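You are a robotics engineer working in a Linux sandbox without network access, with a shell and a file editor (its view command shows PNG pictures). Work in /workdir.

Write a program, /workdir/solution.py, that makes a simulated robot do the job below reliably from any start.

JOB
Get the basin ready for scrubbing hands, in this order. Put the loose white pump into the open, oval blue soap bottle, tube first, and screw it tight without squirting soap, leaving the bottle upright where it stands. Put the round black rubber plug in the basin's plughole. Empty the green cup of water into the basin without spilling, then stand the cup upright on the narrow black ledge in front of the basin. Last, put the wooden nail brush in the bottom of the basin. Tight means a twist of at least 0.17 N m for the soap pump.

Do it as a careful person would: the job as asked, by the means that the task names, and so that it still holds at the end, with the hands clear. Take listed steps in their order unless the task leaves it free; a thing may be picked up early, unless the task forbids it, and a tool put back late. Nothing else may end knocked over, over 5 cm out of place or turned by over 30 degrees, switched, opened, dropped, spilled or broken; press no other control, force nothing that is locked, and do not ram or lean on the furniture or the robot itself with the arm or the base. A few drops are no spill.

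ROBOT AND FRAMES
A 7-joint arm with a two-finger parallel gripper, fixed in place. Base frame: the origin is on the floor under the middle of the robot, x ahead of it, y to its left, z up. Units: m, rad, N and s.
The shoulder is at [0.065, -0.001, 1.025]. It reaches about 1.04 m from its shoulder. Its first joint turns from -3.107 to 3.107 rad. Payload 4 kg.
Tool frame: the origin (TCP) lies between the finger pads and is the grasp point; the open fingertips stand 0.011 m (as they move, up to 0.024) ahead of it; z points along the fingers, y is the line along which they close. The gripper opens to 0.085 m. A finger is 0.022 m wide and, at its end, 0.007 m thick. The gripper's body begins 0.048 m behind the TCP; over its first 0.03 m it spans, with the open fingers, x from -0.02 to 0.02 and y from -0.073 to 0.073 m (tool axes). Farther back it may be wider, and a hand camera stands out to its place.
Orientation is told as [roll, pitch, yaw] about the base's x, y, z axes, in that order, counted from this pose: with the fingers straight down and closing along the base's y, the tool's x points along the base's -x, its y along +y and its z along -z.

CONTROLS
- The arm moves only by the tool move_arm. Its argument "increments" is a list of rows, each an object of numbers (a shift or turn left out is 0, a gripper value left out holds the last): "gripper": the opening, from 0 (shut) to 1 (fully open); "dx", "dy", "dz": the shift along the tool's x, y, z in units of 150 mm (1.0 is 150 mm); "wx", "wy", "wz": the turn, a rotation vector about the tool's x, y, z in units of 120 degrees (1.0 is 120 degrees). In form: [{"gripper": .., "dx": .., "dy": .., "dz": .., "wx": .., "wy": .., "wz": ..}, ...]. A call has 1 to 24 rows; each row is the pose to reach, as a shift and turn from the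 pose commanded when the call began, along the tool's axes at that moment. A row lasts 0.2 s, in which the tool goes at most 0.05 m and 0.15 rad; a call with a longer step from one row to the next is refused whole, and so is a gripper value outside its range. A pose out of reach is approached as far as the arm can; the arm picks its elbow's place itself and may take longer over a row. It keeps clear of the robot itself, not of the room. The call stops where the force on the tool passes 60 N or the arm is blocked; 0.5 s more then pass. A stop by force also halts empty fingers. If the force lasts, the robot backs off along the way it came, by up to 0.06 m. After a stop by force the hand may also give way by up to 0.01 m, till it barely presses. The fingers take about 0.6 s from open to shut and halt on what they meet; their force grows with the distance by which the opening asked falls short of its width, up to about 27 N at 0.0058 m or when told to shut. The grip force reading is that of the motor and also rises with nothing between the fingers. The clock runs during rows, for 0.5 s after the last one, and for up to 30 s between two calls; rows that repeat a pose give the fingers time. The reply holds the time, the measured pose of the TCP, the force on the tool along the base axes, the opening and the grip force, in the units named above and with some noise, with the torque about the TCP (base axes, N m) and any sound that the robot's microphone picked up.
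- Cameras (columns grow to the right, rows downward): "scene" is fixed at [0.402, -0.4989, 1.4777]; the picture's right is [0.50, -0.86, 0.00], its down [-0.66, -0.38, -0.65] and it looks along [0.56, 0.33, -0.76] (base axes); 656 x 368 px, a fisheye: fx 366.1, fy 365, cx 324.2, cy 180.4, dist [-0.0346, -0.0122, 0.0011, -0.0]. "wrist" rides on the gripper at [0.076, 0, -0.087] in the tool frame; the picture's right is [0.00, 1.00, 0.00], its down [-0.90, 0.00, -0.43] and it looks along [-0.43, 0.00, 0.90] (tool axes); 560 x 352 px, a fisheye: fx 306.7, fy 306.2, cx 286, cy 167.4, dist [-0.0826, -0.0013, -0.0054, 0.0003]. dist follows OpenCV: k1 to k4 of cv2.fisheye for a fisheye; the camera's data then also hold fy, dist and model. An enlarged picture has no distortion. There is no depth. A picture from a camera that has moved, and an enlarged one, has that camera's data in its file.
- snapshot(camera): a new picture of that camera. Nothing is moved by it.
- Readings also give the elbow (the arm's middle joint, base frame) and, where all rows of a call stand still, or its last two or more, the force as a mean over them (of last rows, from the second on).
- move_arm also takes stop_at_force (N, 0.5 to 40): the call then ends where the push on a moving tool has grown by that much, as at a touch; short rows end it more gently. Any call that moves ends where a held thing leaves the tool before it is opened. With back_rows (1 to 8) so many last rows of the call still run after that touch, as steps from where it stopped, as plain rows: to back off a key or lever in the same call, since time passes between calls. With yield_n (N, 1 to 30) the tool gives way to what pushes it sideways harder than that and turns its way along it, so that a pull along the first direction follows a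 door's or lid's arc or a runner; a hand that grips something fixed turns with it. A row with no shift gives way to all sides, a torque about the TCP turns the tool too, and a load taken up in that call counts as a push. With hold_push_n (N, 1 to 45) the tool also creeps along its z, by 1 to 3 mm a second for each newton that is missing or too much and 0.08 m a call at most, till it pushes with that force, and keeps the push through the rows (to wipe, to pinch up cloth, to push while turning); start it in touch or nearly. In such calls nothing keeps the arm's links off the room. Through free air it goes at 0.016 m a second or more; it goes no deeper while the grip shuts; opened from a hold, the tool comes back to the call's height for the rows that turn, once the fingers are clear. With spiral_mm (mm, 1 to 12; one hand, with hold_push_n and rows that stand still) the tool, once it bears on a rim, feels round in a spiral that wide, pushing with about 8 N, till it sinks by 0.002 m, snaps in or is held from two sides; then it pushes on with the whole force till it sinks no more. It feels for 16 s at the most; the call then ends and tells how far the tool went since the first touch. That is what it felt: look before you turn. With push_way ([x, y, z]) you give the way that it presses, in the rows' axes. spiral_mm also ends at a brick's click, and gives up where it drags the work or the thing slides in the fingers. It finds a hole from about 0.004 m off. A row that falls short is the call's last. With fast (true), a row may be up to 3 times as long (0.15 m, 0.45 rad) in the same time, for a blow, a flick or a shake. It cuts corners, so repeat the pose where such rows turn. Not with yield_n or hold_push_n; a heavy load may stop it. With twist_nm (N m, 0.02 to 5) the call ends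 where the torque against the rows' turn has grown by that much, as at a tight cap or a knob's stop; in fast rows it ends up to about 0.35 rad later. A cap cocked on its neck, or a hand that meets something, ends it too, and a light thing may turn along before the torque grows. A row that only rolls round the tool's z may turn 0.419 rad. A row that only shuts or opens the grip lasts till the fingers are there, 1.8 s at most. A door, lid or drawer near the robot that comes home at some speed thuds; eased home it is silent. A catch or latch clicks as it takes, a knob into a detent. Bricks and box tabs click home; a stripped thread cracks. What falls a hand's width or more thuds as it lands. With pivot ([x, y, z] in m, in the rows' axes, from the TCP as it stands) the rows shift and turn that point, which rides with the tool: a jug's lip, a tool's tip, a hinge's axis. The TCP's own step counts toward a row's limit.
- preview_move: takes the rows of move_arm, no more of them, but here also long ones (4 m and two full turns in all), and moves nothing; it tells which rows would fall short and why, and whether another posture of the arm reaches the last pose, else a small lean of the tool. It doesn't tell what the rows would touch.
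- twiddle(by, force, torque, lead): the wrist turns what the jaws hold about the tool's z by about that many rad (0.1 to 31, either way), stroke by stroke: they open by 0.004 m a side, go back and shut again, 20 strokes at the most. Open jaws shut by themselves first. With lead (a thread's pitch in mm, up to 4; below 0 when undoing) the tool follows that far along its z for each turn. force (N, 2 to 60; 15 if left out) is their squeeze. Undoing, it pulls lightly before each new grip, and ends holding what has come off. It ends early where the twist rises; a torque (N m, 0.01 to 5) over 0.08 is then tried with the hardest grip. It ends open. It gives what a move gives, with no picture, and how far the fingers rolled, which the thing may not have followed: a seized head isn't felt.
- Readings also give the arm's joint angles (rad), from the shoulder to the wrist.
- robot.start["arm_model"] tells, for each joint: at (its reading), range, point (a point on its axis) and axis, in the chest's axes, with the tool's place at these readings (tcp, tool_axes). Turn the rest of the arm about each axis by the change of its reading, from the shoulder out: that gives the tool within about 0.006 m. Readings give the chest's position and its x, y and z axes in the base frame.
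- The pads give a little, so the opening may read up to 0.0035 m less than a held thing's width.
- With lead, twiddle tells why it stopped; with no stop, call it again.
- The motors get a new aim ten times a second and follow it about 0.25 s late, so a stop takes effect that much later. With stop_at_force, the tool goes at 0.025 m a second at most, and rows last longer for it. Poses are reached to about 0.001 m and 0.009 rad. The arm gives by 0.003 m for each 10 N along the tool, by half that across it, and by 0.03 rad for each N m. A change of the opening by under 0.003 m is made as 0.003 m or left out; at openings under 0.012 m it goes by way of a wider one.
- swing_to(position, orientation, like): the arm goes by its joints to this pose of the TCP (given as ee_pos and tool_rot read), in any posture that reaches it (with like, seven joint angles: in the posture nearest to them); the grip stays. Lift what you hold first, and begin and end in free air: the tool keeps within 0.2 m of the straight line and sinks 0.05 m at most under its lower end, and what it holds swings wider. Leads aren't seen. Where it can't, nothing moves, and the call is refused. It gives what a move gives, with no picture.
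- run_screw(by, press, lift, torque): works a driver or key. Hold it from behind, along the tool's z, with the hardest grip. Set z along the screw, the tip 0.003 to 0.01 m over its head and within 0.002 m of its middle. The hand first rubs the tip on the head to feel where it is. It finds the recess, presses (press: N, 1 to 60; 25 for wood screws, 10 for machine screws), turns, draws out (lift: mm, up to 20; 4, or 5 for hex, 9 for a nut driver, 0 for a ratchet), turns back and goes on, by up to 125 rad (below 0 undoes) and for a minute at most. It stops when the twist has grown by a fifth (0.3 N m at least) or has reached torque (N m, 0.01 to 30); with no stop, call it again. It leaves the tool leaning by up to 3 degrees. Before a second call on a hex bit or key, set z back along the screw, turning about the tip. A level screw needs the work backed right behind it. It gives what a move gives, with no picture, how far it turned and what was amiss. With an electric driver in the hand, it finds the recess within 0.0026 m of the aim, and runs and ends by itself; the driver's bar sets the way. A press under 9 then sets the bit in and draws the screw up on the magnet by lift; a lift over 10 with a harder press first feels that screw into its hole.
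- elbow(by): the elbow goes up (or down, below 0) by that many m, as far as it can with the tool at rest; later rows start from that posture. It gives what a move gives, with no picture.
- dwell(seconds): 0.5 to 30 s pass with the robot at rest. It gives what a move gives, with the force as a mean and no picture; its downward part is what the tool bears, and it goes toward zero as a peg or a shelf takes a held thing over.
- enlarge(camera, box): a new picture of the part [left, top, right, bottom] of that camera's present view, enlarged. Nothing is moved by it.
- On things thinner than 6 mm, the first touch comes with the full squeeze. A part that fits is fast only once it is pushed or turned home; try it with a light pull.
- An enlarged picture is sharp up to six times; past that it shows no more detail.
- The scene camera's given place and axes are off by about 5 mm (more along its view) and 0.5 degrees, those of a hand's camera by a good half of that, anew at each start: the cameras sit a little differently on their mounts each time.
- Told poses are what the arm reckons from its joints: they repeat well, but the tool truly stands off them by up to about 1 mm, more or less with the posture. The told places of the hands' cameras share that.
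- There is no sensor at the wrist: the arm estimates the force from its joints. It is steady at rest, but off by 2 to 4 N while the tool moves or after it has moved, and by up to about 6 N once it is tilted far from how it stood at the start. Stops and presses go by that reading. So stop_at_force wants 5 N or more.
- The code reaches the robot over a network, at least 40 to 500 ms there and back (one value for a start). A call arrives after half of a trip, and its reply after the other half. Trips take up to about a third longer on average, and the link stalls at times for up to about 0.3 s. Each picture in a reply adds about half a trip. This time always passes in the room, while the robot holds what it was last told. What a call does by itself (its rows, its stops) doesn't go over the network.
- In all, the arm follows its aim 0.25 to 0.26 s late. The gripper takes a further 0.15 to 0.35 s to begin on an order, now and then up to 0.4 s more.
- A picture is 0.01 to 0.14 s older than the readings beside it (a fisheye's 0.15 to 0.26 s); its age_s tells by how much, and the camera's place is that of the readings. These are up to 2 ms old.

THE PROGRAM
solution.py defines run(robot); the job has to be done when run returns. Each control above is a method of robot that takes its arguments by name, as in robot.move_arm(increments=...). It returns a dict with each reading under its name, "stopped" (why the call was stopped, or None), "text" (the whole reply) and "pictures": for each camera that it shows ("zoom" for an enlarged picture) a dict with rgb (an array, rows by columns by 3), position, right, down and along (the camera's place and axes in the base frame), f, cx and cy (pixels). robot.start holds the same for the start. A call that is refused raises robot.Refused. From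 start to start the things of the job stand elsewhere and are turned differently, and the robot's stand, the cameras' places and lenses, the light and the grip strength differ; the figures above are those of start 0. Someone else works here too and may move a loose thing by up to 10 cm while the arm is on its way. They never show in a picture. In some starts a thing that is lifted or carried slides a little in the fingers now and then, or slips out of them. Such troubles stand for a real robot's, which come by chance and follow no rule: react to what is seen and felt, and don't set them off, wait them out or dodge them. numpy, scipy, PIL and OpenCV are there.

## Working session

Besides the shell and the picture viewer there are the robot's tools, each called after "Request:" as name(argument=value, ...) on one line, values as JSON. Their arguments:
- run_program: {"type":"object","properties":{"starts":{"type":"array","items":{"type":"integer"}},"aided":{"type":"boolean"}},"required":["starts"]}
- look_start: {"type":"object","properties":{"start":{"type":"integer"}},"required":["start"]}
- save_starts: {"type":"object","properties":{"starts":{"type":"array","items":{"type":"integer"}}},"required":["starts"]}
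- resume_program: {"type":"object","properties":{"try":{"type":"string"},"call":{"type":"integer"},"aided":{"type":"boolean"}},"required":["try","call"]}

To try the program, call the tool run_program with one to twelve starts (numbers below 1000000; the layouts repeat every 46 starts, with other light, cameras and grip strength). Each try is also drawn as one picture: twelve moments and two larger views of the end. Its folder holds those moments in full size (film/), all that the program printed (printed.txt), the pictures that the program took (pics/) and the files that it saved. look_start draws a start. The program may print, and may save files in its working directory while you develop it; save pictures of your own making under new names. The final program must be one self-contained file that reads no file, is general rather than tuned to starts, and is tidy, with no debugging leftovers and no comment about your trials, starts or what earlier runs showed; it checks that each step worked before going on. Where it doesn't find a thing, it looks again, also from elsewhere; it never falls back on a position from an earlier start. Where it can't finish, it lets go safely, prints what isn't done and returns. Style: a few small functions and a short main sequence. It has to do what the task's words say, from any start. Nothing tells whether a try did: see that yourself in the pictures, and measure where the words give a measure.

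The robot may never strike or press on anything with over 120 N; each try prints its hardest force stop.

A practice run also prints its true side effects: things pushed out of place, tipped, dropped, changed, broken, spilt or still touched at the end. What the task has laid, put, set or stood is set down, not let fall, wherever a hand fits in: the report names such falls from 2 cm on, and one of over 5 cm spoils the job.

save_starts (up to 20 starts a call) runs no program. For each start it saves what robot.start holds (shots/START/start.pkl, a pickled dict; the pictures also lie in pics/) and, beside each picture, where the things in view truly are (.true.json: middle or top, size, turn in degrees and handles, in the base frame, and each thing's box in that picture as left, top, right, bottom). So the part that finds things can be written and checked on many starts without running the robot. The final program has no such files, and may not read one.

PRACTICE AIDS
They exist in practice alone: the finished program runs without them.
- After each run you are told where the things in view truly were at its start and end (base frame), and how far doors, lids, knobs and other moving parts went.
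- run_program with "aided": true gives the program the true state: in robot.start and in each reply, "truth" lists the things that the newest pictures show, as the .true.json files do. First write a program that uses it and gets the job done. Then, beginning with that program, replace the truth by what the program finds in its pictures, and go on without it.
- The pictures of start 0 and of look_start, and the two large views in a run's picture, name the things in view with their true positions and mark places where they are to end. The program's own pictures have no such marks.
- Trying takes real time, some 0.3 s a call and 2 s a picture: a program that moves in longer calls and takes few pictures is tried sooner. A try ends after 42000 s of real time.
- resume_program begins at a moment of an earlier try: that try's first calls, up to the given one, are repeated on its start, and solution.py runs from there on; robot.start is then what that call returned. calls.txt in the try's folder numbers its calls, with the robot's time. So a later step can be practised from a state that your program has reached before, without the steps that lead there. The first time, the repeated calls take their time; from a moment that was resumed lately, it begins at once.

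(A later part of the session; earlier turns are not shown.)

```bash
cd /workdir/dev && cat p3_cam.py
```

```text
# ---------------------------------------------------------------- seeing

def oval(length, width, power=2.):
    round_ = np.exp(1j * np.linspace(0, 2 * np.pi, 96, endpoint=False))
    points = np.c_[round_.real, round_.imag]
    return np.sign(points) * np.abs(points) ** (2 / power) * [length, width]


def turned(*profile):
    """The outline of a thing that is round about x, from pairs of x and radius in mm."""
    side = np.array(profile) / 1000
    return np.vstack([side, side[::-1] * [1, -1]])


def rings(*radii):
    return [oval(radius, radius) for radius in radii]


Part = namedtuple('Part', 'outlines height tint')  # flat outlines, their height over the thing's foot, their colour
WHITE, DARK, ANY = (1.3, 1.3, 1.3, 0), (-1, -1, -1, 300), (0, 0, 0, 0)
BLUE, GREEN, WOOD = (-5, 0, 5, 0), (-7, 10, -3, -50), (8, 0, -8, 0)
COUNTER = np.array([(-.275, -.305), (.265, -.305), (.265, -.557), (.7, -.557), (.7, -.1), (.25, -.1), (.17, -.145),
                    (-.275, -.14)])
BASIN = Part([oval(.236, .174, 4)], RIM - TOP, WHITE)
SHAPES = {  # the turn in degrees after which a thing looks the same, and its parts
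    'washstand': (360, BASIN, Part([COUNTER], 0, DARK)),
    'basin': (180, BASIN),
    'plughole': (0, Part(rings(.0357, .0205), .003, ANY)),
    'bottle': (180, Part([oval(.042, .03)], .037, BLUE)),
    'neck': (0, Part(rings(.0115, .0099), .122, ANY)),
    'pump': (360, Part([turned((-77, 10), (-69, 10), (-69, 6.3), (-59.5, 6.3), (-59.5, 3.8), (-50, 3.8), (-50, 7.5),
                               (-44, 7.5), (-44, 14.2), (-26, 14.2), (-26, 5.7), (-7, 5.7), (-1, 3), (7, 2.8),
                               (7, 2.1), (50, 2.1))], .0145, WHITE)),
    'spout': (360, Part([turned((-9.5, 7), (-8.5, 9.3), (-6.5, 10.3), (7, 10.7), (36.3, 3.7))], .158, WHITE)),
    'tube': (180, Part([turned((-10, 2.1), (10, 2.1))], 0, WHITE)),
    'plug': (0, Part(rings(.0232), .012, ANY)),
    'ring': (180, Part([oval(.0095, .0015, 4)], .034, WHITE)),
    'cup': (0, Part(rings(.037), .1, GREEN)),
    'brush': (180, Part([oval(.047, .018, 7)], .03, WOOD))}


def extent(part):
    return np.linalg.norm(np.vstack(part.outlines), axis=1).max()


def lattice(plane, reach, step):
    """Points on a pose's x-y plane, so many steps to either side along x and y."""
    x, y = np.meshgrid(*(np.arange(-count, count + 1) * step for count in reach))
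    return carry(plane, np.stack([x, y, 0 * x], -1))


def blur(image, sigma):
    return cv2.GaussianBlur(image, (0, 0), sigma)


def edges(image):
    """The direction of edges as the cosine and sine of twice its angle; near 1 in size on a clear edge."""
    down, right = np.gradient(blur(np.atleast_3d(image), .8).reshape(*image.shape[:2], -1), axis=(0, 1))
    field = ((right + 1j * down) ** 2).mean(-1)
    field /= np.sqrt(np.abs(field) * blur(np.abs(field), 2)) + .5
    return [field.real, field.imag]


def stencil(part, yaw, step):
    """A part's edges, and its inside less its surroundings, as filters for a picture with that step."""
    half = int(extent(part) / step) + 6
    body = np.zeros((8 * half + 4,) * 2, np.uint8)
    corners = [(outline @ turn(Z, yaw)[:2, :2].T / step + half) * 4 + 1.5 for outline in part.outlines]
    cv2.fillPoly(body, [np.round(points * 16).astype(np.int32) for points in corners], 255, shift=4)
    body = cv2.resize(body, None, fx=.25, fy=.25, interpolation=cv2.INTER_AREA).astype(np.float32) / 255
    down, right = np.gradient(body)
    border = (right + 1j * down) ** 2
    border /= np.abs(border).sum()
    around = cv2.dilate(body, np.ones((9, 9))) - body
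    return border.real, border.imag, body / body.sum() - around / around.sum()


def project(lens, pose, points):
    """Where a camera at a pose sees points."""
    seen = (points - place(pose)) @ pose[:3, :3]
    off = np.linalg.norm(seen[..., :2], axis=-1, keepdims=True) + 1e-12
    angle = np.minimum(np.arctan2(off, seen[..., 2:]), 1.3)
    fisheye = lens.get('model') == 'fisheye'
    radius = angle * np.polyval([*lens['dist'][::-1], 1], angle ** 2) if fisheye else np.tan(angle)
    return seen[..., :2] / off * radius * [lens['f'], lens.get('fy', lens['f'])] + [lens['cx'], lens['cy']]


class Picture:
    """A picture of the wrist camera, and where it was taken from."""

    def __init__(self, arm, data):
        self.data, self.rgb = data, data['rgb'].astype(np.float32)
        self.pose = arm.base @ frame(data['right'], data['down'], data['along'], data['position']) @ arm.mount
        self.free = np.ones(self.rgb.shape[:2], np.float32)
        balls = hand_balls(arm.width)[:20]
        for share in np.linspace(0, 1, 8):
            for ball in balls[:-4] * share + balls[4:] * (1 - share):
                centre = carry(arm.pose, ball[None, :3])[0]
                radius = data['f'] * (ball[3] + .002) / np.linalg.norm(centre - place(self.pose))
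                cv2.circle(self.free, project(data, self.pose, centre).astype(int).tolist(), int(radius), 0, -1)

    def lay_out(self, plane, reach, step):
        """The picture as it lies on a pose's x-y plane: its colours, and what of it is in view."""
        pixels = project(self.data, self.pose, lattice(plane, reach, step)).astype(np.float32)
        coarser = step * self.data['f'] / gap(plane, self.pose)
        rgb = cv2.remap(blur(self.rgb, coarser / 2.5), pixels, None, cv2.INTER_LINEAR, borderMode=cv2.BORDER_REPLICATE)
        return rgb, cv2.remap(self.free, pixels, None, cv2.INTER_NEAREST)


def tint(rgb, colour):
    return np.clip((rgb @ np.float32(colour[:3]) + colour[3]) / (rgb.sum(-1) + 150), 0, 1)


def match(picture, part, guess, reach, yaws, step):
    """How well a part fits (1 at best), for each yaw and each place within reach of a guess."""
    margin = int(extent(part) / step) + 7
    rgb, free = picture.lay_out(guess @ shift(z=part.height), reach + margin, step)
    layers = [layer * free for layer in (*edges(rgb), tint(rgb, part.tint))]
    marks = [sum(cv2.filter2D(layer, -1, kernel) for layer, kernel in zip(layers, stencil(part, yaw, step)))
             for yaw in yaws]
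    return np.array(marks)[:, margin:-margin, margin:-margin] / (1 + any(part.tint))


def find(picture, name, guess, reach, sweep=180, finest=.0004, allowed=None):
    """Search for a thing round a guess, from coarse to fine; gives how well it fits and its pose."""
    symmetry, *parts = SHAPES[name]
    step, spin = extent(parts[0]) / 24, 6 * DEG
    reach, turns = np.ceil(np.broadcast_to(reach, 2) / step), min(sweep, symmetry // 2) // 6
    while True:
        yaws = np.arange(-turns, turns + 1) * spin
        marks = np.mean([match(picture, part, guess, reach, yaws, step) for part in parts], axis=0)
        points = lattice(guess, reach, step)
        if allowed:
            marks -= ~allowed(points[..., 0], points[..., 1], yaw_of(guess) + yaws[:, None, None])
        best = np.unravel_index(marks.argmax(), marks.shape)
        guess = shift(*points[best[1:]] - place(guess)) @ guess @ turn(Z, yaws[best[0]])
        if step < 1.4 * max(finest, gap(guess @ shift(z=parts[0].height), picture.pose) / picture.data['f']):
            return marks[best], guess
        step, spin, reach, turns = step / 2, spin / 2, np.minimum(2 * reach, 4), min(turns, 3)


# ---------------------------------------------------------------- looking

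CAMERA = shift(.076, 0, -.087) @ turn(Z, 90 * DEG) @ turn(X, -25.5 * DEG)
ON_COUNTER = shift(z=TOP)
SURVEYS = [(.17, -.3, 90), (.4, -.33, 150), (-.14, -.24, 100), (.3, -.25, 30)]  # x, y, heading
SURE = {'bottle': .33, 'pump': .45, 'plug': .37, 'cup': .35, 'brush': .36,  # the least fit that counts as seen
        'plughole': .3, 'neck': .6, 'spout': .45, 'ring': .42}
SURE_FROM_AFAR = {**SURE, 'plug': .88, 'brush': .45}


def snap(arm):
    return Picture(arm, arm.robot.snapshot(camera='wrist')['pictures']['wrist'])


def zoom(arm, point, radius):
    """An enlarged picture of what lies within a radius of a point."""
    lens, camera = arm.robot.start['pictures']['wrist'], arm.pose @ CAMERA
    size = np.array(lens['rgb'].shape[1::-1])
    middle = np.clip(project(lens, camera, point), 20, size - 20)
    half = lens['f'] * np.arctan2(radius, np.linalg.norm(point - place(camera)))
    box = np.r_[np.maximum(middle - half, 0), np.minimum(middle + half, size)]
    return Picture(arm, arm.robot.enlarge(camera='wrist', box=box.astype(int).tolist())['pictures']['zoom'])


def go_over(cell, point, distance, heading=None, radius=0., tilt=0, opening=OPEN):
    """Bring the camera over a point, as straight as the room allows and with the basin out of the way."""
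    options = np.array(list(product((0, .06), headings(15), np.array([0, -15, 15, -30, 30]) * DEG)))
    cameras = np.array([shift(*point) @ pointing(way, tilt * DEG + slant) @ shift(z=-distance - more) @ turn(Z, np.pi / 2)
                        for more, way, slant in options])
    views, shares = cameras @ np.linalg.inv(CAMERA), np.linspace(.1, 1, 12)[:, None]
    sights = point + shares[..., None] * (place(cameras) - point)
    hidden = (basin_distance(sights) < radius * (1 - shares)).any(0)
    turning = cell.effort(views) / 5 if heading is None else np.abs(wrap(options[:, 1] - heading)) / 2
    cell.travel(cell.choose(views[:, None], costs=turning + 2 * hidden + np.abs(options) @ [8, 0, 3], width=OPEN)[0])
    cell.arm.grip(opening)


def look_at(cell, name, guess, heading=None):
    """Look for a thing from above a guess; gives its pose, or None, and the picture."""
    size = extent(SHAPES[name][1])
    point = place(guess) + Z * BULK.get(name, [0])[-1]
    go_over(cell, point, .21, heading, size)
    picture = zoom(cell.arm, point, size + .03)
    mark, pose = find(picture, name, shift(*place(guess)), .03, finest=.0002)
    return (pose if mark > SURE[name] else None), picture


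def on_counter(x, y, _):
    return (x > -.27) & (x < .57) & (y > np.where(x > .25, -.56, -.32)) & (y < np.where(x > .2, -.06, -.13))


def in_basin(x, y, _):
    return (np.abs(x) < .17) & (np.abs(y) < .12)


def survey(cell, names, first=0):
    """Note roughly where things are, looking from one place after another and at last into the basin."""
    for x, y, heading in [*np.roll(SURVEYS, -first, axis=0), (0, -.04, 90)]:
        go_over(cell, np.array([x, y, TOP]), .45, heading * DEG, tilt=-10, opening=0)
        picture = snap(cell.arm)
        middle, allowed = (shift(.15, -.31, TOP), on_counter) if y < -.2 else (shift(z=BASIN_FLOOR), in_basin)
        fits = {name: find(picture, name, middle, (.42, .25), finest=.002, allowed=allowed) for name in names}
        seen = {name: pose for name, (mark, pose) in fits.items() if mark > SURE_FROM_AFAR[name]}
        cell.things.update(seen)
        names = [name for name in names if name not in seen]
        if not names:
            break


def toppled(picture, brush):
    """The brush's pose, bristles towards -y, if it lies on its side and so shows less of its wood; else None."""
    rgb, _ = picture.lay_out(brush @ shift(z=.032), (60, 90), .0005)
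    wood, grain = tint(rgb, WOOD).mean(1), np.abs(np.diff(rgb.sum(-1))).mean(1)
    first, last = np.flatnonzero(wood >= (wood.max() + wood.min()) / 2)[[0, -1]]
    flipped = grain[last:last + 20].sum() > grain[first - 20:first].sum()
    middle = brush @ shift(y=((first + last) / 2 - 90) * .0005)
    return middle @ turn(Z, np.pi * flipped) @ shift(y=-.007) if last - first < 61 else None


def orient(picture, name, pose):
    """Turn a thing's pose by a telling detail: the plug's ring, the bristles of a toppled brush."""
    if name == 'plug':
        return find(picture, 'ring', pose, 0)[1]
    on_side = toppled(picture, pose) if name == 'brush' else None
    return pose if on_side is None else on_side


def locate(cell, name, detail=None):
    """Note exactly where a thing is, by itself or by a detail, searching if need be; gives the picture of it."""
    for first in range(3):
        for _ in range(2 if name in cell.things else 0):
            guess = cell.things[name]
            pose, picture = look_at(cell, detail or name, guess)
            if pose is None:
                break
            cell.things[name] = orient(picture, name, pose)
            if gap(pose, guess) < .012:
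                return picture
        survey(cell, [name], first)
    raise Trouble(f'the {detail or name} is nowhere to be seen')


def before_robot(x, y, yaw):
    """Whether a basin at that place in the base frame would have the robot in front of it."""
    return np.hypot(x + .65 * np.sin(yaw), y - .65 * np.cos(yaw)) < .35


def find_washstand(cell):
    """Set the frame roughly, and find the plughole."""
    arm = cell.arm
    for camera in ('wrist', 'scene', 'wrist', 'wrist'):
        arm.set_frame(arm.base)
        picture = Picture(arm, arm.robot.snapshot(camera=camera)['pictures'][camera])
        mark, pose = find(picture, 'washstand', ON_COUNTER, 1, finest=.004, allowed=before_robot)
        if mark > .15:
            arm.set_frame(shift(z=-TOP) @ pose)
            hole, _ = look_at(cell, 'plughole', shift(z=BASIN_FLOOR - .004))
            if hole is not None:
                return hole
        elif camera == 'scene':
            arm.move(shift(*(place(arm.pose) - arm.pivots[1]) * [-.2, -.2, 0]) @ arm.pose @ turn(Z, 60 * DEG), stop_at_force=12)
    raise Trouble('the basin is nowhere to be seen')


def calibrate(cell, hole):
    """Correct the camera's place by the plughole's size and by how it seems to move as the hand goes round it."""
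    terms, seen = [], []
    for heading in (0, 90, 180):
        pose, picture = look_at(cell, 'plughole', hole, heading * DEG)
        require(pose is not None, 'the plughole is not seen clearly')
        fits = [find(picture, 'plughole', shift(z=rise) @ pose, .003, finest=.0002) for rise in np.linspace(-.011, .011, 23)]
        seen.extend(place(max(fits, key=lambda fit: fit[0])[1]) - place(hole))
        terms.extend(np.c_[X, Y, -picture.pose[:3, :3]])
    x, y, *error = np.linalg.lstsq(terms, seen, rcond=None)[0]
    cell.arm.mount = cell.arm.mount @ shift(*error)
    return shift(x, y) @ hole


def get_bearings(cell):
    hole = calibrate(cell, find_washstand(cell))
    go_over(cell, np.array([0, -.05, RIM]), .36, 90 * DEG, tilt=10)
    mark, basin = find(snap(cell.arm), 'basin', ON_COUNTER, .06, sweep=12, finest=.001)
    require(mark > .35, 'the basin is not seen clearly')
    origin = shift(z=-TOP) @ basin
    cell.arm.set_frame(origin)
    cell.things['plughole'] = np.linalg.inv(origin) @ hole
```

```bash
cd /workdir/dev && cat p4_task.py
```

```text
# ---------------------------------------------------------------- taking and putting

LIFT = .17


def approach(grasp, back=.06, up=.06):
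    """The way in to a grasp: from above and behind it."""
    before = grasp @ shift(z=-back)
    return [shift(z=up) @ before, shift(z=up / 2) @ before, before, grasp @ shift(z=-back / 2), grasp]


def departures(grasp):
    """Ways up and out with a thing that has been gripped: straight up or backwards at first, and with a tilt."""
    here, turned_as = shift(*place(grasp)), shift(*-place(grasp)) @ grasp
    return np.array([[shift(z=up) @ here @ turn(X, tilt * up) @ turned_as @ shift(z=-back * min(1, up / .02))
                      for up in np.array([.03, .15, .4, .6, .8, 1]) * (LIFT - back)]
                     for tilt in (0, 2.5, -2.5) for back in (0, .06)])


def plan_grasp(cell, name, grasps, costs, opening, uses):
    """The best grasp (given in the thing's frame) with which the thing can also be lifted and used."""
    paths = np.array([approach(cell.things[name] @ grasp) for grasp in grasps])
    marks = cell.rate(paths, width=opening, ignore=[name])
    best, best_mark = None, -np.inf
    for rank, i in enumerate(np.argsort(costs - marks)):
        if marks[i] > 0 and marks[i] - costs[i] > best_mark and (rank < 24 or best is None):
            hold = np.linalg.inv(grasps[i])
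            onward = [departures(paths[i, -1]), *(use(hold) for use in uses)]
            mark = min(marks[i], *(cell.rate(ways, width=opening, ignore=[name, 'neck']).max() + .1 for ways in onward))
            if mark > 0 and mark - costs[i] > best_mark:
                best, best_mark = i, mark - costs[i]
    require(best is not None, f'there is no way to take the {name}')
    return grasps[best]


def still_there(cell, name):
    mark, pose = find(snap(cell.arm), name, cell.things[name], .02, sweep=18, finest=.001)
    return mark > .6 * SURE_FROM_AFAR[name] and gap(pose, cell.things[name]) < .008


def take(cell, name, grasps, costs, opening, widths, uses):
    """Grip a thing, watching on the way in that it stays where it is; gives its pose in the tool's frame."""
    arm = cell.arm
    for watchful in (True, True, True, False):
        locate(cell, name)
        path = approach(cell.things[name] @ plan_grasp(cell, name, grasps, costs, opening, uses))
        cell.travel(path[0])
        arm.grip(opening)
        arrived = all((not watchful or still_there(cell, name)) and not arm.move(pose, step=.025, stop_at_force=12)
                      for pose in path[2:])
        if arrived and widths[0] < arm.grip(0) < widths[1]:
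            hold = np.linalg.inv(arm.pose) @ cell.things.pop(name)
            cell.load, cell.source = load_balls(name, hold), arm.pose
            return hold
        arm.grip(opening)
        arm.move(*path[np.argmin(gap(np.array(path), arm.pose))::-1], step=.025)
    raise Trouble(f'the {name} cannot be gripped')


def lift(cell):
    paths = departures(cell.arm.pose)
    path = paths[np.argmax(cell.rate(paths[:, 1:], from_here=True).clip(max=.6))]
    require(not cell.arm.move(*path, step=.02), 'what was gripped is not lifted')


def bring(cell, paths, ignore=()):
    """Carry what is held to the beginning of the best of some paths; gives that path."""
    path = cell.choose(paths, costs=cell.effort(paths[:, 0]) / 30, load=cell.load[:0], ignore=ignore)
    cell.travel(path[0])
    return path


def set_down(arm, force=9):
    """Lower what is held till it is borne, and take the push off again."""
    for _ in range(3):
        require(not arm.press(force, rows=9), 'what was held has got away')
        if arm.force[2] > force / 2:
            break
    arm.press(1, rows=4)


def feel_for(arm, rim, depth, spacing):
    """Dab what is held on a rim, a little farther out each time, till it sinks in by a depth."""
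    level = rim[2, 3]
    for count in range(60):
        above = shift(*turn(Z, 2.4 * count)[:2, 0] * spacing * (count % 30) ** .5, .004) @ rim
        arm.send([at_least(arm.pose, z=above[2, 3]), above])
        require(arm.move(shift(z=-.022) @ above, step=.002, stop_at_force=8), 'no rim is felt')
        require(arm.width > .002, 'what was held has got away')
        level = max(level, arm.pose[2, 3])
        if level - arm.pose[2, 3] > depth:
            return
    raise Trouble('the opening is not found')


def let_go(cell, opening, back=.06, up=.06):
    cell.arm.grip(opening)
    cell.load = cell.load[:0]
    cell.arm.move(*approach(cell.arm.pose, back, up)[::-1], step=.025)


def free_hand(cell):
    """Set down what is still held, where it came from if there is a way, and get clear."""
    arm = cell.arm
    arm.press(1, rows=3)
    if len(cell.load) and arm.grip(0) > .002:
        with suppress(Trouble):
            path = approach(shift(z=.01) @ cell.source)
            if gap(arm.pose, path[0]) > .1:
                arm.move(shift(z=np.clip(1.04 - arm.pose[2, 3], 0, .13)) @ arm.pose, step=.02)
            cell.travel(path[0])
            arm.move(*path, step=.025, stop_at_force=10)
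        arm.move(shift(z=TOP - arm.pose[2, 3]) @ arm.pose, step=.004, stop_at_force=8)
    let_go(cell, min(OPEN, max(arm.width + .02, .045)), back=.03, up=np.clip(1 - arm.pose[2, 3], 0, .1))


# ---------------------------------------------------------------- the pump

NECK, PRESS, STROKE = .122, 34, 130 * DEG
COLLAR = shift(-.0345, 0, .0145)
PUMP_PARTS = [  # view, place beyond the collar's middle, height over the axis, half size in mm, reach of search in mm
    (0, -.04, .005, (8, 11), (8, 1)), (0, -.022, .005, (8, 8), (8, 1)), (0, .01, .011, (5, 11), (8, 1)),
    (1, .11, 0, (6, 4), (22, 5))]


def locate_bottle(cell, top):
    """Note where the bottle is by its top: its open neck or the pump's spout."""
    picture = locate(cell, 'bottle', top)
    cell.things[top] = cell.things['bottle']
    cell.things['bottle'] = find(picture, 'bottle', cell.things[top], 0)[1]


def pump_paths(cell, hold):
    """Ways down into the bottle's neck, each ending with the collar on the rim."""
    neck = shift(*place(cell.things['neck']) + Z * (NECK + .009))
    ends = [neck @ turn(Z, heading) @ turn(Y, 90 * DEG) @ np.linalg.inv(hold @ COLLAR) for heading in headings(10)]
    return np.array([[shift(z=z) @ end for z in (.125, .06, 0)] for end in ends])


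def view_pump(arm, collar):
    """Pictures of the held pump's top and of its tube's tip."""
    return [zoom(arm, place(arm.pose @ collar @ shift(along)), .05) for along in (-.015, .108)]


def drift(old, new, plane, size, reach, step=.4):
    """How well a patch of a held thing is found again in a later picture, and how far along x it has moved."""
    field, _ = new.lay_out(new.pose @ np.linalg.inv(old.pose) @ plane, np.add(size, reach) // step, step / 1000)
    patches = [old.lay_out(plane, np.array(size) // step, step / 1000 / scale)[0] for scale in (.85, 1, 1.2)]
    marks = np.max([cv2.matchTemplate(np.dstack(edges(field)), np.dstack(edges(patch)), cv2.TM_CCORR_NORMED)
                    for patch in patches], axis=(0, 1))
    return marks.max(), (marks.argmax() - len(marks) // 2) * step / 1000


def slide(before, now, collar, bend):
    """How the pump has slid between the pads since the views before, in which its collar had this pose."""
    terms, moves = [(0, .1, 0)], [0]
    (foot, _, distance), = carry(np.linalg.inv(collar), place(before[0].pose)[None])
    for view, along, height, size, reach in PUMP_PARTS:
        mark, move = drift(before[view], now[view], collar @ shift(along, view * bend), size, reach)
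        slant = (along + move - foot) / distance
        terms.append((1, slant, slant * along - height * np.sign(distance)))
        moves.append(move)
        log('  P %.1f %.2f' % (move * 1000, mark))
    if np.median(np.abs(moves[1:-1])) < .0007 and (mark < .6 or abs(move) < .001):
        return np.eye(4)
    require(mark > .6, 'the pump has slid too far in the fingers')
    forward, sideways, tilt = np.linalg.lstsq(terms, moves, rcond=None)[0]
    return shift(forward, 0, sideways) @ turn(Y, -tilt)


def take_pump(cell):
    options = list(product((40, 30, 50, 20, 10), (0, 12, -12)))
    grasps = np.array([COLLAR @ pointing(0, tilt * DEG, lean * DEG) @ shift(z=-.0145 - abs(lean) / 2500)
                       for tilt, lean in options])
    costs = np.abs(np.subtract(options, (40, 0))) @ [1 / 60, 1 / 20]
    return take(cell, 'pump', grasps, costs, .048, (.024, .032), [lambda hold: pump_paths(cell, hold)])


def insert_pump(cell):
    arm = cell.arm
    locate_bottle(cell, 'neck')
    hold = take_pump(cell)
    zz(cell, 'pump', hold)
    axis = hold[:3, 0]
    normal = np.cross(axis, Y) / np.linalg.norm(np.cross(axis, Y))
    collar = frame(axis, np.cross(normal, axis), normal, place(hold @ COLLAR))
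    before, lying = view_pump(arm, collar), arm.pose @ collar
    tube = find(before[1], 'tube', lying @ shift(.098), (.001, .007), sweep=12)[1]
    bend = np.linalg.inv(lying)[1] @ tube[:, 3]
    arm.reach(shift(z=.03) @ arm.pose, within=.005, step=.01)
    arm.reach(shift(z=.2) @ arm.pose, within=.005)
    top, _, seat = bring(cell, pump_paths(cell, hold), ignore=['neck'])
    zz(cell, 'pump', hold)
    now = view_pump(arm, collar)
    zz_slide(before, now, lying)
    slid = slide(before, now, lying, bend)
    log('  S bend %.1f' % (bend * 1000), place(slid) * 1000, 'tilt %.1f' % (slid[2, 0] / DEG))
    undo = collar @ np.linalg.inv(collar @ slid)
    arm.reach(top @ collar @ shift(y=-bend) @ np.linalg.inv(collar) @ undo)
    zz(cell, 'pump', np.linalg.inv(undo) @ hold)
    seat = seat @ undo
    require(not arm.move(shift(z=.04) @ seat, shift(z=.008) @ seat, step=.015, stop_at_force=10),
            'the tube does not go in')
    zz(cell, 'pump', np.linalg.inv(undo) @ hold)
    feel_for(arm, seat, .0065, .00075)
    cell.things['spout'] = cell.things.pop('neck')
    let_go(cell, .05)


def locate_spout(cell, twist=0.):
    """Note where bottle and spout point, keeping count of the bottle's turns; gives the angle between them."""
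    locate_bottle(cell, 'spout')
    bottle = yaw_of(cell.things['bottle'])
    likely = cell.bottle_yaws[-1] - twist / 2 if cell.bottle_yaws else bottle
    cell.bottle_yaws.append(likely + wrap(bottle - likely, np.pi))
    return yaw_of(cell.things['spout']) - bottle


def twist_head(cell, angle, force):
    """Turn the pump clockwise by its head, with the fingertips pressing on its collar by some force."""
    arm = cell.arm
    grasps = [cell.things['spout'] @ shift(z=.157) @ pointing(side, 0) for side in (0, np.pi)]
    wind_up = np.linspace(max(angle, 0), 0, 4)  # rolling back first keeps the elbow from drifting to the mast
    paths = np.array([[*(shift(z=.05) @ grasp @ turn(Z, part) for part in wind_up),
                       *(grasp @ turn(Z, part) for part in np.linspace(0, angle, 4))] for grasp in grasps])
    path = cell.choose(paths, costs=cell.effort(paths[:, 0]) / 10, width=.045, ignore=['spout'])
    cell.travel(path[0])
    arm.grip(.045)
    require(not arm.move(*path[1:4], spin=.14), 'the arm was stopped on its way')
    require(not arm.move(shift(z=.004) @ path[4], step=.02, stop_at_force=12), "the fingers miss the pump's head")
    arm.reach(path[4], within=.0006)
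    width = arm.grip(0)
    require(.017 < width < .025, "the pump's head is not between the fingers")
    if force:
        arm.grip(width + .0035)
        arm.press(8)
        arm.grip(0)
        arm.press(force)
    arm.move(arm.pose @ turn(Z, angle), spin=.14, **({'hold_push_n': force} if force else {}))
    if force:
        arm.press(1)
    let_go(cell, .045, up=0)


def tighten_pump(cell):
    """Turn the pump till the pressed-down bottle slips round with it, which takes about twice the twist asked."""
    locate_spout(cell)
    yaws = cell.bottle_yaws
    for _ in range(10):
        twist_head(cell, STROKE, PRESS)
        tight = locate_spout(cell, STROKE)
        if yaws[-2] - yaws[-1] > 45 * DEG:
            break
    require(yaws[-2] - yaws[-1] > 45 * DEG, 'the pump does not come tight')
    for _ in range(5):
        back = np.clip(yaws[-1] - yaws[0], -STROKE, STROKE)
        if abs(back) < 12 * DEG:
            return
        twist_head(cell, back, 0)
        require(abs(wrap(locate_spout(cell, back) - tight, np.pi)) < 15 * DEG, 'the pump has come loose again')
    raise Trouble('the bottle does not turn back')


# ---------------------------------------------------------------- the plug

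def plug_paths(cell, hold):
    """Ways down to the plughole, each ending with the plug level with its flange."""
    ends = [cell.things['plughole'] @ turn(Z, heading) @ np.linalg.inv(hold) for heading in headings(15)]
    return np.array([[shift(z=.15) @ end @ shift(z=-.02), shift(z=.08) @ end, shift(z=.004) @ end] for end in ends])


def put_plug(cell):
    arm = cell.arm
    options = [(heading, tilt) for heading in headings(15) for tilt in np.array([0, 12, 24, 36, 48]) * DEG]
    grasps = np.array([turn(Z, heading) @ shift(.006 * np.sin(tilt), 0, .0185 + .008 * np.sin(tilt))
                       @ pointing(0, tilt) @ shift(z=-.024) for heading, tilt in options])
    costs = np.array([tilt + .4 * abs(np.sin(heading)) for heading, tilt in options])
    hold = take(cell, 'plug', grasps, costs, .04, (.003, .026), [lambda hold: plug_paths(cell, hold)])
    zz(cell, 'plug', hold)
    lift(cell)
    _, over, rim = bring(cell, plug_paths(cell, hold))
    arm.reach(over, within=.005, step=.025)
    arm.reach(shift(z=.01) @ rim, step=.025)
    zz(cell, 'plug', hold)
    feel_for(arm, rim, .0024, .001)
    set_down(arm, 12)
    let_go(cell, .04, back=0, up=.1)
    hole = cell.things['plug'] = cell.things['plughole']
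    mark, ring = find(look_at(cell, 'plughole', hole)[1], 'ring', hole, .012, finest=.0002)
    require(mark > SURE['ring'] and gap(ring, hole) < .0015, 'the plug does not sit straight in the plughole')


# ---------------------------------------------------------------- the cup

CUP_RADIUS, CUP_HEIGHT, CARRY = .037, .1, .16


def pour_paths(cell, hold, start):
    """Ways from a pose to the basin, with the cup upright, and on to tip it about its lip."""
    facing, shares = np.arctan2(-hold[2, 1], -hold[2, 0]) + np.pi, np.linspace(0, 1, 9)
    lips = np.linalg.inv([hold @ turn(Z, facing + way * DEG) @ shift(CUP_RADIUS, 0, CUP_HEIGHT) for way in range(-90, 91, 30)])
    tips = np.array([[shift(*spot) @ turn(Z, heading + share * veer * DEG) @ turn(Y, share * 112 * DEG) for share in shares]
                     for spot in ((.03, -.03, .92), (.05, -.055, .95)) for heading in headings(30) for veer in (-50, 0, 50)])
    tippings = (tips[:, None] @ lips[:, None]).reshape(-1, len(shares), 4, 4)
    tippings = tippings[np.argsort(tippings[:, 0, 2, 3] - cell.rate(tippings[:, ::2], width=.07, load=cell.load[:0]))[:40]]
    return np.array([[*resample([start, at_least(tipping[0], z=start[2, 3])], count=8), *tipping] for tipping in tippings])


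def ledge_paths(hold):
    spots = [shift(x, -.245, TOP) @ turn(Z, heading) for x in (.11, .14, .17, .2) for heading in headings(15)]
    return np.array([[shift(z=CARRY) @ end, shift(z=.08) @ end, *approach(end)] for end in spots @ np.linalg.inv(hold)])


def empty_cup(cell):
    arm = cell.arm
    options = [(heading, tilt) for heading in headings(15) for tilt in np.array([45, 55, 65, 75]) * DEG]
    grasps = np.array([shift(z=.072) @ pointing(heading, tilt) @ shift(z=-.008) for heading, tilt in options])
    costs = np.array([abs(tilt - 55 * DEG) / 2 for _, tilt in options])
    lifted = lambda hold: shift(z=CARRY) @ cell.things['cup'] @ np.linalg.inv(hold)
    hold = take(cell, 'cup', grasps, costs, OPEN, (.055, .076), [lambda hold: pour_paths(cell, hold, lifted(hold)), ledge_paths])
    zz(cell, 'cup', hold)
    arm.reach(shift(z=CARRY) @ arm.pose, within=.005, step=.02)
    zz(cell, 'cup', hold)
    paths = pour_paths(cell, hold, arm.pose)
    path = cell.choose(paths, costs=paths[:, 8, 2, 3] * 2, from_here=True, load=cell.load[:0])
    require(not arm.move(*path[:9], step=.02, spin=.07), 'the cup does not get to the basin')
    zz(cell, 'cup', hold)
    stopped = arm.move(*path[9:11], spin=.08) or arm.move(*path[11:], spin=.03)
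    arm.robot.dwell(seconds=2)
    zz(cell, 'cup', hold)
    arm.move(*path[np.argmin(gap(path, arm.pose)):6:-1])
    require(not stopped, 'the cup cannot be tipped')
    path = bring(cell, ledge_paths(hold))
    arm.reach(shift(z=.016) @ path[-1], step=.025)
    zz(cell, 'cup', hold)
    set_down(arm)
    cell.things['cup'] = shift(*(arm.pose @ hold)[:2, 3], TOP)
    let_go(cell, OPEN)
    picture = locate(cell, 'cup')
    x, y, _ = place(cell.things['cup'])
    require(abs(x) < .23 and abs(y + .243) < .03, 'the cup does not stand on the ledge')
    bottom, _ = picture.lay_out(cell.things['cup'] @ shift(z=.01), (10, 10), .0015)
    colour = np.median(bottom, axis=(0, 1))
    require(colour[1] > .4 * colour.sum(), 'there is still water in the cup')


# ---------------------------------------------------------------- the brush

ON_BRISTLES = [turn(X, lean) for lean in (0, .2, -.2)]
ON_EDGE = [shift(y=.0155) @ turn(X, roll * DEG) @ shift(0, .017, -.0025) for roll in (60, 52)]


def brush_paths(hold, rests, sweep=0.):
    """Ways down to the floor beside the plug with the brush in one of some attitudes, and sideways away from it."""
    spots = [shift(.07 * np.cos(way), .06 * np.sin(way) - .006, BASIN_FLOOR + .005) @ turn(Z, way + side * DEG)
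             for way in np.array([20, 0, -25, -50, 160, 180, 205, 230]) * DEG for side in (90, -90)]
    stops = [shift(z=.15), shift(z=.08), shift(z=.018), shift(0, -sweep, .018)]
    return np.array([[spot @ stop @ rest @ np.linalg.inv(hold) for stop in stops] for spot in spots for rest in rests])


def brush_grasps(depth, skews, leans):
    """Grasps across the brush with the fingertips so far below its top, and their costs."""
    options = list(product((0, 180), skews, (0, 15, -15, 30, -30, 45, 60), leans, (0, .02, -.02, .034, -.034)))
    grasps = [shift(along, 0, .0345 - depth + abs(lean) / 5000) @ turn(X, lean * DEG)
              @ pointing((side + skew) * DEG, tilt * DEG) @ shift(z=-.0225) for side, skew, tilt, lean, along in options]
    return np.array(grasps), np.abs(options) @ [0, .01, .003, .01, 8]


def move_brush(cell, grasps, costs, rests, sweep=0.):
    arm = cell.arm
    hold = take(cell, 'brush', grasps, costs, .052, (.03, .047), [lambda hold: brush_paths(hold, rests, sweep)])
    zz(cell, 'brush', hold)
    lift(cell)
    _, _, low, aside = bring(cell, brush_paths(hold, rests, sweep))
    arm.reach(low, within=.002, step=.025)
    zz(cell, 'brush', hold)
    set_down(arm)
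    zz(cell, 'brush', hold)
    cell.things['brush'] = shift(*(arm.pose @ hold)[:2, 3], BASIN_FLOOR + .005)
    if sweep:
        arm.grip(arm.width + .008)
        zz(cell, 'brush', hold)
        arm.move(aside @ np.linalg.inv(low) @ arm.pose, step=.008, stop_at_force=10)
        zz(cell, 'brush', hold)
    let_go(cell, arm.width if sweep else .052, back=0, up=.15)


def put_brush(cell):
    """Put the brush in the basin; if it lies on its side, stand it on an edge from which it tips onto its bristles."""
    move_brush(cell, *brush_grasps(.023, (0, 15, -15), (0, 12, -12, 24, -24, 34, -34)), ON_BRISTLES)
    for _ in range(3):
        if toppled(locate(cell, 'brush'), cell.things['brush']) is None:
            require((np.abs(cell.things['brush'][:2, 3]) < (.11, .075)).all(), 'the brush is not in the bottom of the basin')
            return
        move_brush(cell, *brush_grasps(.012, [0], (-8, -16, -24, -32)), ON_EDGE, sweep=.03)
    raise Trouble('the brush stays on its side')


# ---------------------------------------------------------------- the job

STEPS = [  # what to do, what to look over first, what it achieves
    (get_bearings, [], 'find the basin'),
    (insert_pump, ['bottle', 'pump', 'plug', 'cup', 'brush'], 'put the pump into the bottle'),
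    (tighten_pump, [], 'screw the pump tight'),
    (put_plug, ['plug', 'cup', 'brush'], 'plug the basin'),
    (empty_cup, ['cup', 'brush'], 'empty the cup and stand it on the ledge'),
    (put_brush, ['brush'], 'put the brush in the basin')]


def attempt(cell, step, loose):
    """Carry out a step, beginning afresh after a mishap; tells whether it got done."""
    for _ in range(4):
        try:
            if loose:
                survey(cell, loose)
            step(cell)
            return True
        except (Trouble, cell.arm.robot.Refused) as trouble:
            print(f'{step.__name__}: {trouble}')
            with suppress(Trouble, cell.arm.robot.Refused):
                free_hand(cell)
    return False


def run(robot):
    cell = Cell(robot)
    for done, (step, loose, _) in enumerate(STEPS):
        if not attempt(cell, step, loose):
            print('Not done:', '; '.join(aim for *_, aim in STEPS[done:]))
            return
    with suppress(Trouble, robot.Refused):
        survey(cell, [])
```

```bash
cd /workdir/dev && cat shim.py mock.py mk.sh t44.py t45.py l.sh ed.py
```

```text
# ---- dev shim
import traceback,sys,pickle,time
np.set_printoptions(precision=4,suppress=True,linewidth=250)
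_log=open('log.txt','w',buffering=1)
def log(*a): print(*a,file=_log)
TRUE={}; CELL=[]; KEEP=[]; FINDS=[]
NAMES={'blue soap bottle':'bottle','soap pump':'pump','rubber basin plug':'plug','plastic cup':'cup','nail brush':'brush','plughole':'plughole','white basin':'basin','soap pump head':'head'}
def note(r):
    tr=r.get('truth') or []
    if isinstance(tr,dict): tr=tr.get('things',[])
    for t in tr:
        if t['name'] in NAMES: TRUE[NAMES[t['name']]]=dict(t,t=r.get('t'))
    return r
def stack(skip=()):
    f=sys._getframe(2); names=[]
    while f and f.f_code.co_name not in('run','attempt') and len(names)<6: names.append(f.f_code.co_name); f=f.f_back
    return '<'.join(n for n in names if n not in('send','move','<genexpr>','<listcomp>'))[:26]
_read=Arm.read
SKIP=('t','ee_pos','tool_rot','wrist_force','moment','gripper_width','gripper_force','joint angles','elbow','chest position','chest axes',"joints allow a turn about the tool's z of",'mean force','truth','stops so far')
def read(self,r):
    out=_read(self,r)
    extra=[l[:130] for l in r.get('text','').split('\n') if l.split(':')[0] not in SKIP and l]
    log('m',stack(),r['t'],place(self.pose),'q',self.joints.round(1),'F',self.force.round(0),'w',self.width,r['gripper_force'],extra or '')
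    return out
Arm.read=read
def true_pose(cell,name):
    t=TRUE[{'spout':'pump','neck':'bottle','ring':'plug','back':'brush','washstand':'basin'}.get(name,name)]; P=cell.arm.base@shift(*t.get('centre',t.get('top')))@turn(Z,t.get('yaw',0)*DEG)
    if name=='spout': P=P@turn(Z,-90*DEG)
    if name=='pump':
        h=place(cell.arm.base@shift(*TRUE['head']['centre']))-place(P); a=yaw_of(P)+np.pi/2
        if np.cos(a)*h[0]+np.sin(a)*h[1]>0: a+=np.pi
        P=shift(*place(P))@turn(Z,a)@shift(-.0125)
    return P,t
_find=find
def find(picture,name,guess,reach,*a,**k):
    t0=time.time(); m,P=_find(picture,name,guess,reach,*a,**k); e=''
    try:
        T,t=true_pose(CELL[0],name); sym=SHAPES[name][0]*DEG
        e='err %s %.0f  z %.3f tilt %s @%s'%(((place(P)-place(T))[:2]*1000).round(1),wrap(yaw_of(P)-yaw_of(T),sym)/DEG if sym else 0,T[2,3],t.get('tilt'),t['t'])
    except KeyError: T=None
    if 'calibrate' not in stack() or 'look_at' in stack():
        if not FINDS or FINDS[-1]['id']!=id(picture) or not np.allclose(FINDS[-1]['pose'],picture.pose):
            FINDS.append(dict(id=id(picture),data=dict(picture.data,rgb=cv2.imencode('.jpg',picture.data['rgb'],[1,97,cv2.IMWRITE_JPEG_SAMPLING_FACTOR,cv2.IMWRITE_JPEG_SAMPLING_FACTOR_444])[1]),pose=picture.pose,free=cv2.imencode('.png',picture.free.astype(np.uint8))[1],finds=[],where=stack()))
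        FINDS[-1]['finds'].append(dict(name=name,guess=guess,reach=reach,mark=m,found=P,true=T))
    if 'calibrate' not in stack() or 'look_at' in stack(): log('  f',stack(),name,'%.2f'%m,place(P)[:2],'%.0f'%(yaw_of(P)/DEG),'off %.1f'%(gap(P,guess)*1000),e,'%.1fs'%(time.time()-t0))
    return m,P
def zz(cell,name,hold):
    arm=cell.arm; P=arm.pose@hold; note(arm.robot.snapshot(camera='wrist')); rec=dict(name=name,hold=hold,tool=arm.pose,width=arm.width,base=arm.base,mount=arm.mount,true=dict(TRUE),things=dict(cell.things))
    rec['wrist']=LAST['pictures']['wrist']
    KEEP.append(rec); t=TRUE.get(name)
    if t:
        c=P@{'pump':shift(.0125,0,.0145),'plug':shift(z=.019),'cup':shift(z=.05),'brush':shift(z=.017)}[name]
        d=(place(arm.base@shift(*t['centre']))-place(c))*1000; ax=c[:3,0] if name=='pump' else c[:3,2]
        log('  H',name,'in tool',(d@arm.pose[:3,:3]).round(1),'world',d.round(1),'tilt',t.get('tilt'),'expected %.0f'%np.degrees(np.arccos(min(1,abs(ax[2])))),'@',t['t'],LAST.get('t'))
def zz_slide(before,now,lying):
    KEEP.append(dict(name='slide',pics=[dict(data=p.data,pose=p.pose) for p in before+now],lying=lying,true=dict(TRUE)))
LAST={}
class Spy:
    def __init__(s,r): s.r=r; s.start=r.start; s.Refused=r.Refused
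    def __getattr__(s,k):
        def call(**kw):
            try: r=getattr(s.r,k)(**kw)
            except s.Refused as e:
                log('!! refused',k,str(e)[:400],{a:np.round(b,3) for a,b in kw.items() if a!='increments'}); raise
            if k in('snapshot','enlarge'): note(r); LAST.clear(); LAST.update(r)
            return r
        return call
_init=Cell.__init__
def init(self,robot): _init(self,robot); CELL[:]=[self]
Cell.__init__=init
_require=require
def require(c,why):
    if not c: log('!!',why,stack())
    _require(c,why)
_attempt=attempt
def attempt(cell,step,loose):
    log('=====',step.__name__,place(cell.arm.mount)*1000); return _attempt(cell,step,loose)
_run=run
def run(robot):
    note(robot.start)
    try: _run(Spy(robot))
    except Exception as e: log('FAILED',traceback.format_exc()); print('FAILED',repr(e))
    pickle.dump(KEEP,open('keep.pkl','wb')); pickle.dump(FINDS,open('finds.pkl','wb'))
# kinematic stand-in for the robot: plans the whole job with perfect sight
import pickle,sys,time,traceback
src=''.join(open('/workdir/dev/'+f).read() for f in('p1_arm.py','p2_plan.py','p3_cam.py','p4_task.py'))
exec(compile(src,'sol','exec'))
np.set_printoptions(precision=3,suppress=True,linewidth=200)
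from tab import truth
NAMES={'blue soap bottle':'bottle','rubber basin plug':'plug','plastic cup':'cup','nail brush':'brush'}
W={}; NOTES=[]; V='-v' in sys.argv
def zz(*a): pass
zz_slide=log=zz
def where():
    f=sys._getframe(2); n=[]
    while f and f.f_code.co_name not in('attempt','<module>','job') and len(n)<7: n.append(f.f_code.co_name); f=f.f_back
    return '<'.join(x for x in n if x not in('send','move','<genexpr>','move_arm','swing_to'))
class Mock:
    class Refused(Exception): pass
    def __init__(s,layout):
        s.start=pickle.load(open(f'/workdir/shots/{layout}/start.pkl','rb')); s.k=Arm(s); s.q=s.k.joints.copy(); s.w=.085; s.t=0; s.low=(1,''); s.j3=0; s.calls=0
    def pose(s): return s.k.forward(s.q[None])[0][0]
    def reply(s,stopped=None):
        P=s.pose(); s.calls+=1
        if V: print('   ',where()[:40],place(s.cell.arm.base@P),s.q.round(1))
        return {'joint angles':s.q.tolist(),'gripper_width':s.w,'tool_rot':Rotation.from_matrix((P@FINGERS_DOWN)[:3,:3]).as_euler('xyz'),'ee_pos':place(P),'wrist_force':[0,0,20],'stopped':stopped}
    def ik(s,T,q):
        lo,hi=s.k.limits.T
        for _ in range(30):
            P,pv,sh=(a[0] for a in s.k.forward(q[None]))
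            e=np.r_[place(T)-place(P),Rotation.from_matrix(T[:3,:3]@P[:3,:3].T).as_rotvec()]
            if np.abs(e).max()<1e-5: break
            J=np.vstack([np.cross(sh,place(P)-pv).T,sh.T])
            for _ in range(3):
                d=J.T@np.linalg.solve(J@J.T+1e-4*np.eye(6),e); d*=min(1,.2/np.abs(d).max()); bad=(q+d<lo)|(q+d>hi)
                if not bad.any(): break
                J[:,bad]=0
            q=np.clip(q+d,lo,hi)
        return q
    def watch(s,qs):
        c=s.cell; qs=np.array(qs); P=c.arm.base@s.k.forward(qs)[0]; w=where()
        ign=['neck','spout']+[n for n in c.things if gap(c.things[n],P[-1])<.2 and ('take<' in w or 'let_go' in w or 'twist' in w)]
        near=any(x in w for x in('feel','set_down','let_go')) or not any(x in w for x in('travel','free_hand'))
        r=c.room(P,qs,width=s.w,ignore=ign,load=c.load[:0] if near else None)
        if r.min()<s.low[0]: s.low=(r.min(),w)
        if np.abs(qs[-1,2])>abs(s.j3) and abs(qs[-1,1])>.15: s.j3=qs[-1,2]; s.j3w=w
    def move_arm(s,increments,**o):
        P0=s.pose(); qs=[]
        for r in increments:
            if 'gripper' in r:
                s.w=r['gripper']*OPEN; w=where()
                if s.w==0: s.w=.021 if 'twist' in w else {'pump':.028,'plug':.004,'cup':.07,'brush':.039}[W['last']] if 'take<' in w and 'locate' not in w or 'free_hand' in w and len(s.cell.load) else 0
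                return s.reply()
            T=P0@shift(*[r[k]*.15 for k in('dx','dy','dz')])@turn(np.array([r[k] for k in('wx','wy','wz')]),120*DEG)
            s.q=s.ik(T,s.q); qs.append(s.q)
        if gap(T,s.pose())>.003 or angle_between(T,s.pose())>.03: NOTES.append('SHORT %.3f %.2f %s'%(gap(T,s.pose()),angle_between(T,s.pose()),where()))
        s.watch(qs); s.t+=.2*len(increments)+1; return s.reply()
    def swing_to(s,position,orientation,like):
        r,p,y=orientation; T=shift(*position)@turn(Z,y)@turn(Y,p)@turn(X,r)@FINGERS_DOWN
        q=s.ik(T,np.array(like)); s.watch(np.linspace(s.q,q,20)); s.t+=1+1.5*np.abs(q-s.q).max(); s.q=q; return s.reply()
    def dwell(s,seconds): pass
class Pic:
    def lay_out(s,*a): return np.ones((3,3,3))*[1,3,1],None
snap=lambda arm:Pic(); zoom=lambda *a:Pic(); slide=lambda *a:np.eye(4)
def find(p,name,guess,reach,sweep=180,finest=0,allowed=None):
    if name in('ring','tube','plughole'): return 1,guess
    if name in('pump','plug','cup','brush') and 'look_at' in where(): W['last']=name
    P=W[name]; return (1,P) if allowed or gap(P,guess)<.04 else (0,guess)
toppled=lambda p,b: b if W['top'] else None
def feel_for(arm,rim,depth,spacing): arm.move(shift(z=-depth*1.6)@rim)
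def set_down(arm,force=9):
    if W['last']!='plug': arm.move(shift(z=-.016)@arm.pose)
_let_go=let_go
def let_go(cell,*a,**k):
    if len(cell.load):
        P=cell.arm.pose@W['hold']; W[W['last']]=shift(*P[:3,3])@turn(Z,yaw_of(P))
        if W['last']=='brush': W['top']=max(0,W['top']-1)
        if W['last']=='pump': W['spout']=W['neck']@turn(Z,yaw_of(cell.arm.pose)+np.pi/2); W['turns']=0
    _let_go(cell,*a,**k)
_take=take
def take(*a): W['hold']=_take(*a); return W['hold']
_twist=twist_head
def twist_head(cell,angle,force):
    _twist(cell,angle,force); W['spout']=W['spout']@turn(Z,-angle)
    free=min(angle,max(0,540*DEG-W['turns'])) if force else 0; W['turns']+=free; W['bottle']=W['bottle']@turn(Z,free-angle)
def job(layout,seed,steps):
    rng=np.random.default_rng([layout,seed]); r=Mock(layout); c=r.cell=Cell(r); T=truth(layout); b=T['white basin']
    c.arm.set_frame(shift(*b['centre'][:2])@turn(Z,b['yaw']*DEG)); W.clear(); NOTES.clear(); home={}
    for k,n in NAMES.items():
        W[n]=c.arm.base@shift(*T[k]['centre'][:2],TOP)@turn(Z,T[k]['yaw']*DEG) if k in T else shift(*{'brush':(-.17,-.22),'cup':(.42,-.3),'plug':(.2,-.25),'bottle':(0,0)}[n],TOP)
    W['bottle']=W['neck']=shift(.013,-.25,TOP)@turn(Z,-6*DEG); W['pump']=shift(.056,-.227,TOP)@turn(Z,161*DEG)@shift(-.0125); c.things['plughole']=shift(.003,-.006,.772)
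    for n in ('plug','cup','brush') if seed else ():
        for _ in range(200):
            P=shift(*(turn(Z,rng.uniform(0,7))[:2,0]*rng.uniform(.03,.1)))@W[n]@turn(Z,rng.uniform(-.5,.5))
            pts=carry(P,np.c_[oval(*BULK[n][:2],4 if n=='brush' else 2),np.full(96,BULK[n][3])]); c.things.update({k:W[k] for k in('bottle','pump','plug','cup','brush') if k!=n})
            if c.clearance(pts,[n]).min()>.01 and ((pts[:,1]>np.where(pts[:,0]>.265,-.557,-.305))&(pts[:,1]<np.where(pts[:,0]>.25,-.07,-.11))).all(): W[n]=P; break
    c.things={'plughole':c.things['plughole']}; home={n:place(W[n])[:2].round(2).tolist()+[int(yaw_of(W[n])/DEG)] for n in('plug','cup','brush')}
    r.q=c.arm.postures((shift(0,-.124,1.11)@pointing(np.pi/2,.6))[None])[0][0]; c.arm.read(r.reply()); out=[]
    W['spout']=W['neck']; W['turns']=0; W['top']=2*(seed>=100)
    if seed>=100: W['brush']=W['brush']@turn(Z,np.pi*(seed%2))
    if 3 not in steps: c.things['plug']=c.things['plughole']
    if 4 not in steps and 3 not in steps: c.things['cup']=shift(.19,-.245,TOP)
    if 1 not in steps: c.things['bottle']=c.things['spout']=W['spout']=W['neck']; W['turns']=0
    for i in steps:
        step,loose,_=STEPS[i]; r.low=(1,''); r.j3=0
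        try:
            if loose: survey(c,loose)
            step(c)
        except Trouble as e:
            n={3:'plug',4:'cup',5:'brush'}.get(i)
            out.append('%s FAIL %s [%s] %s'%(step.__name__,e,'<'.join(f.name for f in traceback.extract_tb(e.__traceback__)[-2:0:-1]),home.get(n,''))); c.load=c.load[:0]
            r.q=c.arm.postures((shift(0,-.124,1.11)@pointing(np.pi/2,.6))[None])[0][0]; c.arm.read(r.reply())
        if r.low[0]<-.002: out.append('%s ROOM %.3f %s'%(step.__name__,*r.low))
        if r.j3>.8 or r.j3<-1.6: out.append('J3 %.1f %s'%(r.j3,r.j3w))
    return out+NOTES[:2],r.t
if __name__=='__main__':
    a=[x for x in sys.argv[1:] if x!='-v']; steps=list(map(int,a[0])); bad=n=0; ts=[]
    for seed in eval(a[2]):
        for layout in eval(a[1]):
            out,t=job(layout,seed,steps); n+=1; bad+=bool(out); ts.append(t)
            if out: print(layout,seed,' | '.join(out),flush=True)
    print(bad,'of',n,'time %.0f'%np.mean(ts))
#!/bin/bash
cd /workdir/dev; export OMP_NUM_THREADS=1
python3 mock.py $1 'range(23)' "$2" > m0.txt 2>&1 & python3 mock.py $1 'range(23,46)' "$2" > m1.txt 2>&1; wait; cut -c1-230 m0.txt m1.txt
import sys; A=sys.argv[1:]; sys.argv=sys.argv[:1]
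exec(open('mock.py').read().split("if __name__")[0])
_pg=plan_grasp
def plan_grasp(cell,name,grasps,costs,opening,uses):
    t0=time.time()
    try: g=_pg(cell,name,grasps,costs,opening,uses); print('  ok',name,place(cell.things[name])[:2],'%.1fs'%(time.time()-t0),place(g)); return g
    except Trouble:
        paths=np.array([approach(cell.things[name]@g) for g in grasps]); marks=cell.rate(paths,width=opening,ignore=[name])
        print('  FAIL',name,place(cell.things[name])[:2],'%.0f'%(yaw_of(cell.things[name])/DEG),'best approach',np.sort(marks)[-3:],{k:place(v)[:2] for k,v in cell.things.items() if k in('cup','bottle')},'%.1fs'%(time.time()-t0)); raise
for a in A:
    l,s,st=a.split(','); print(a); print(job(int(l),int(s),list(map(int,st)))[0])
import sys; A=sys.argv[1:]; sys.argv=sys.argv[:1]
exec(open('mock.py').read().split("if __name__")[0])
_pg=plan_grasp
def plan_grasp(cell,name,grasps,costs,opening,uses):
    options=list(product((0,180),(0,15,-15),(0,15,-15,30,-30,45,60),(0,12,-12,24,-24,34,-34),(0,.02,-.02,.034,-.034)))
    paths=np.array([approach(cell.things[name]@g) for g in grasps]); marks=cell.rate(paths,width=opening,ignore=[name]); print((marks>0).sum(),'feasible')
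    for i in np.argsort(costs-marks)[:7]:
        hold=np.linalg.inv(grasps[i]); print('  ',options[i],'cost %.2f mark %.2f'%(costs[i],marks[i]),'dep %.2f use %.2f'%tuple(cell.rate(w,width=opening,ignore=[name]).max() for w in(departures(paths[i,-1]),uses[0](hold))),cell.arm.postures(paths[i,:1])[0][0].round(1))
    g=_pg(cell,name,grasps,costs,opening,uses); print('  chosen',options[np.argmin(np.abs(grasps-g).sum((1,2)))]); return g
for a in A:
    l,s=a.split(','); print(a); print(job(int(l),int(s),[5])[0])
#!/bin/bash
# usage: l.sh width grep-pattern [dirs]
cd /workdir; w=${1:-200}; p=${2:-.}; shift; shift; ds="$@"; [ -z "$ds" ] && { n=$(ls -d runs/* | tail -1 | cut -c6-8); ds=$(ls -d runs/${n}_*); }
for d in $ds; do echo "## $d"; grep -E "$p" $d/log.txt | sed 's/array(//g; s/; the commanded pose now.*//; s/\[ */[/g; s/  */ /g; s/\([[ -]\)0\./\1./g; s/ @None//; s/ tilt None//; s/ [.0-9]*s$//' | cut -c1-$w; done; date
def sub(f,a,b):
    s=open(f).read(); assert s.count(a)==1,(f,a,s.count(a)); open(f,'w').write(s.replace(a,b))
def between(f,a,b,new):
    s=open(f).read(); i=s.index(a); j=s.index(b,i); open(f,'w').write(s[:i]+new+s[j:])
```

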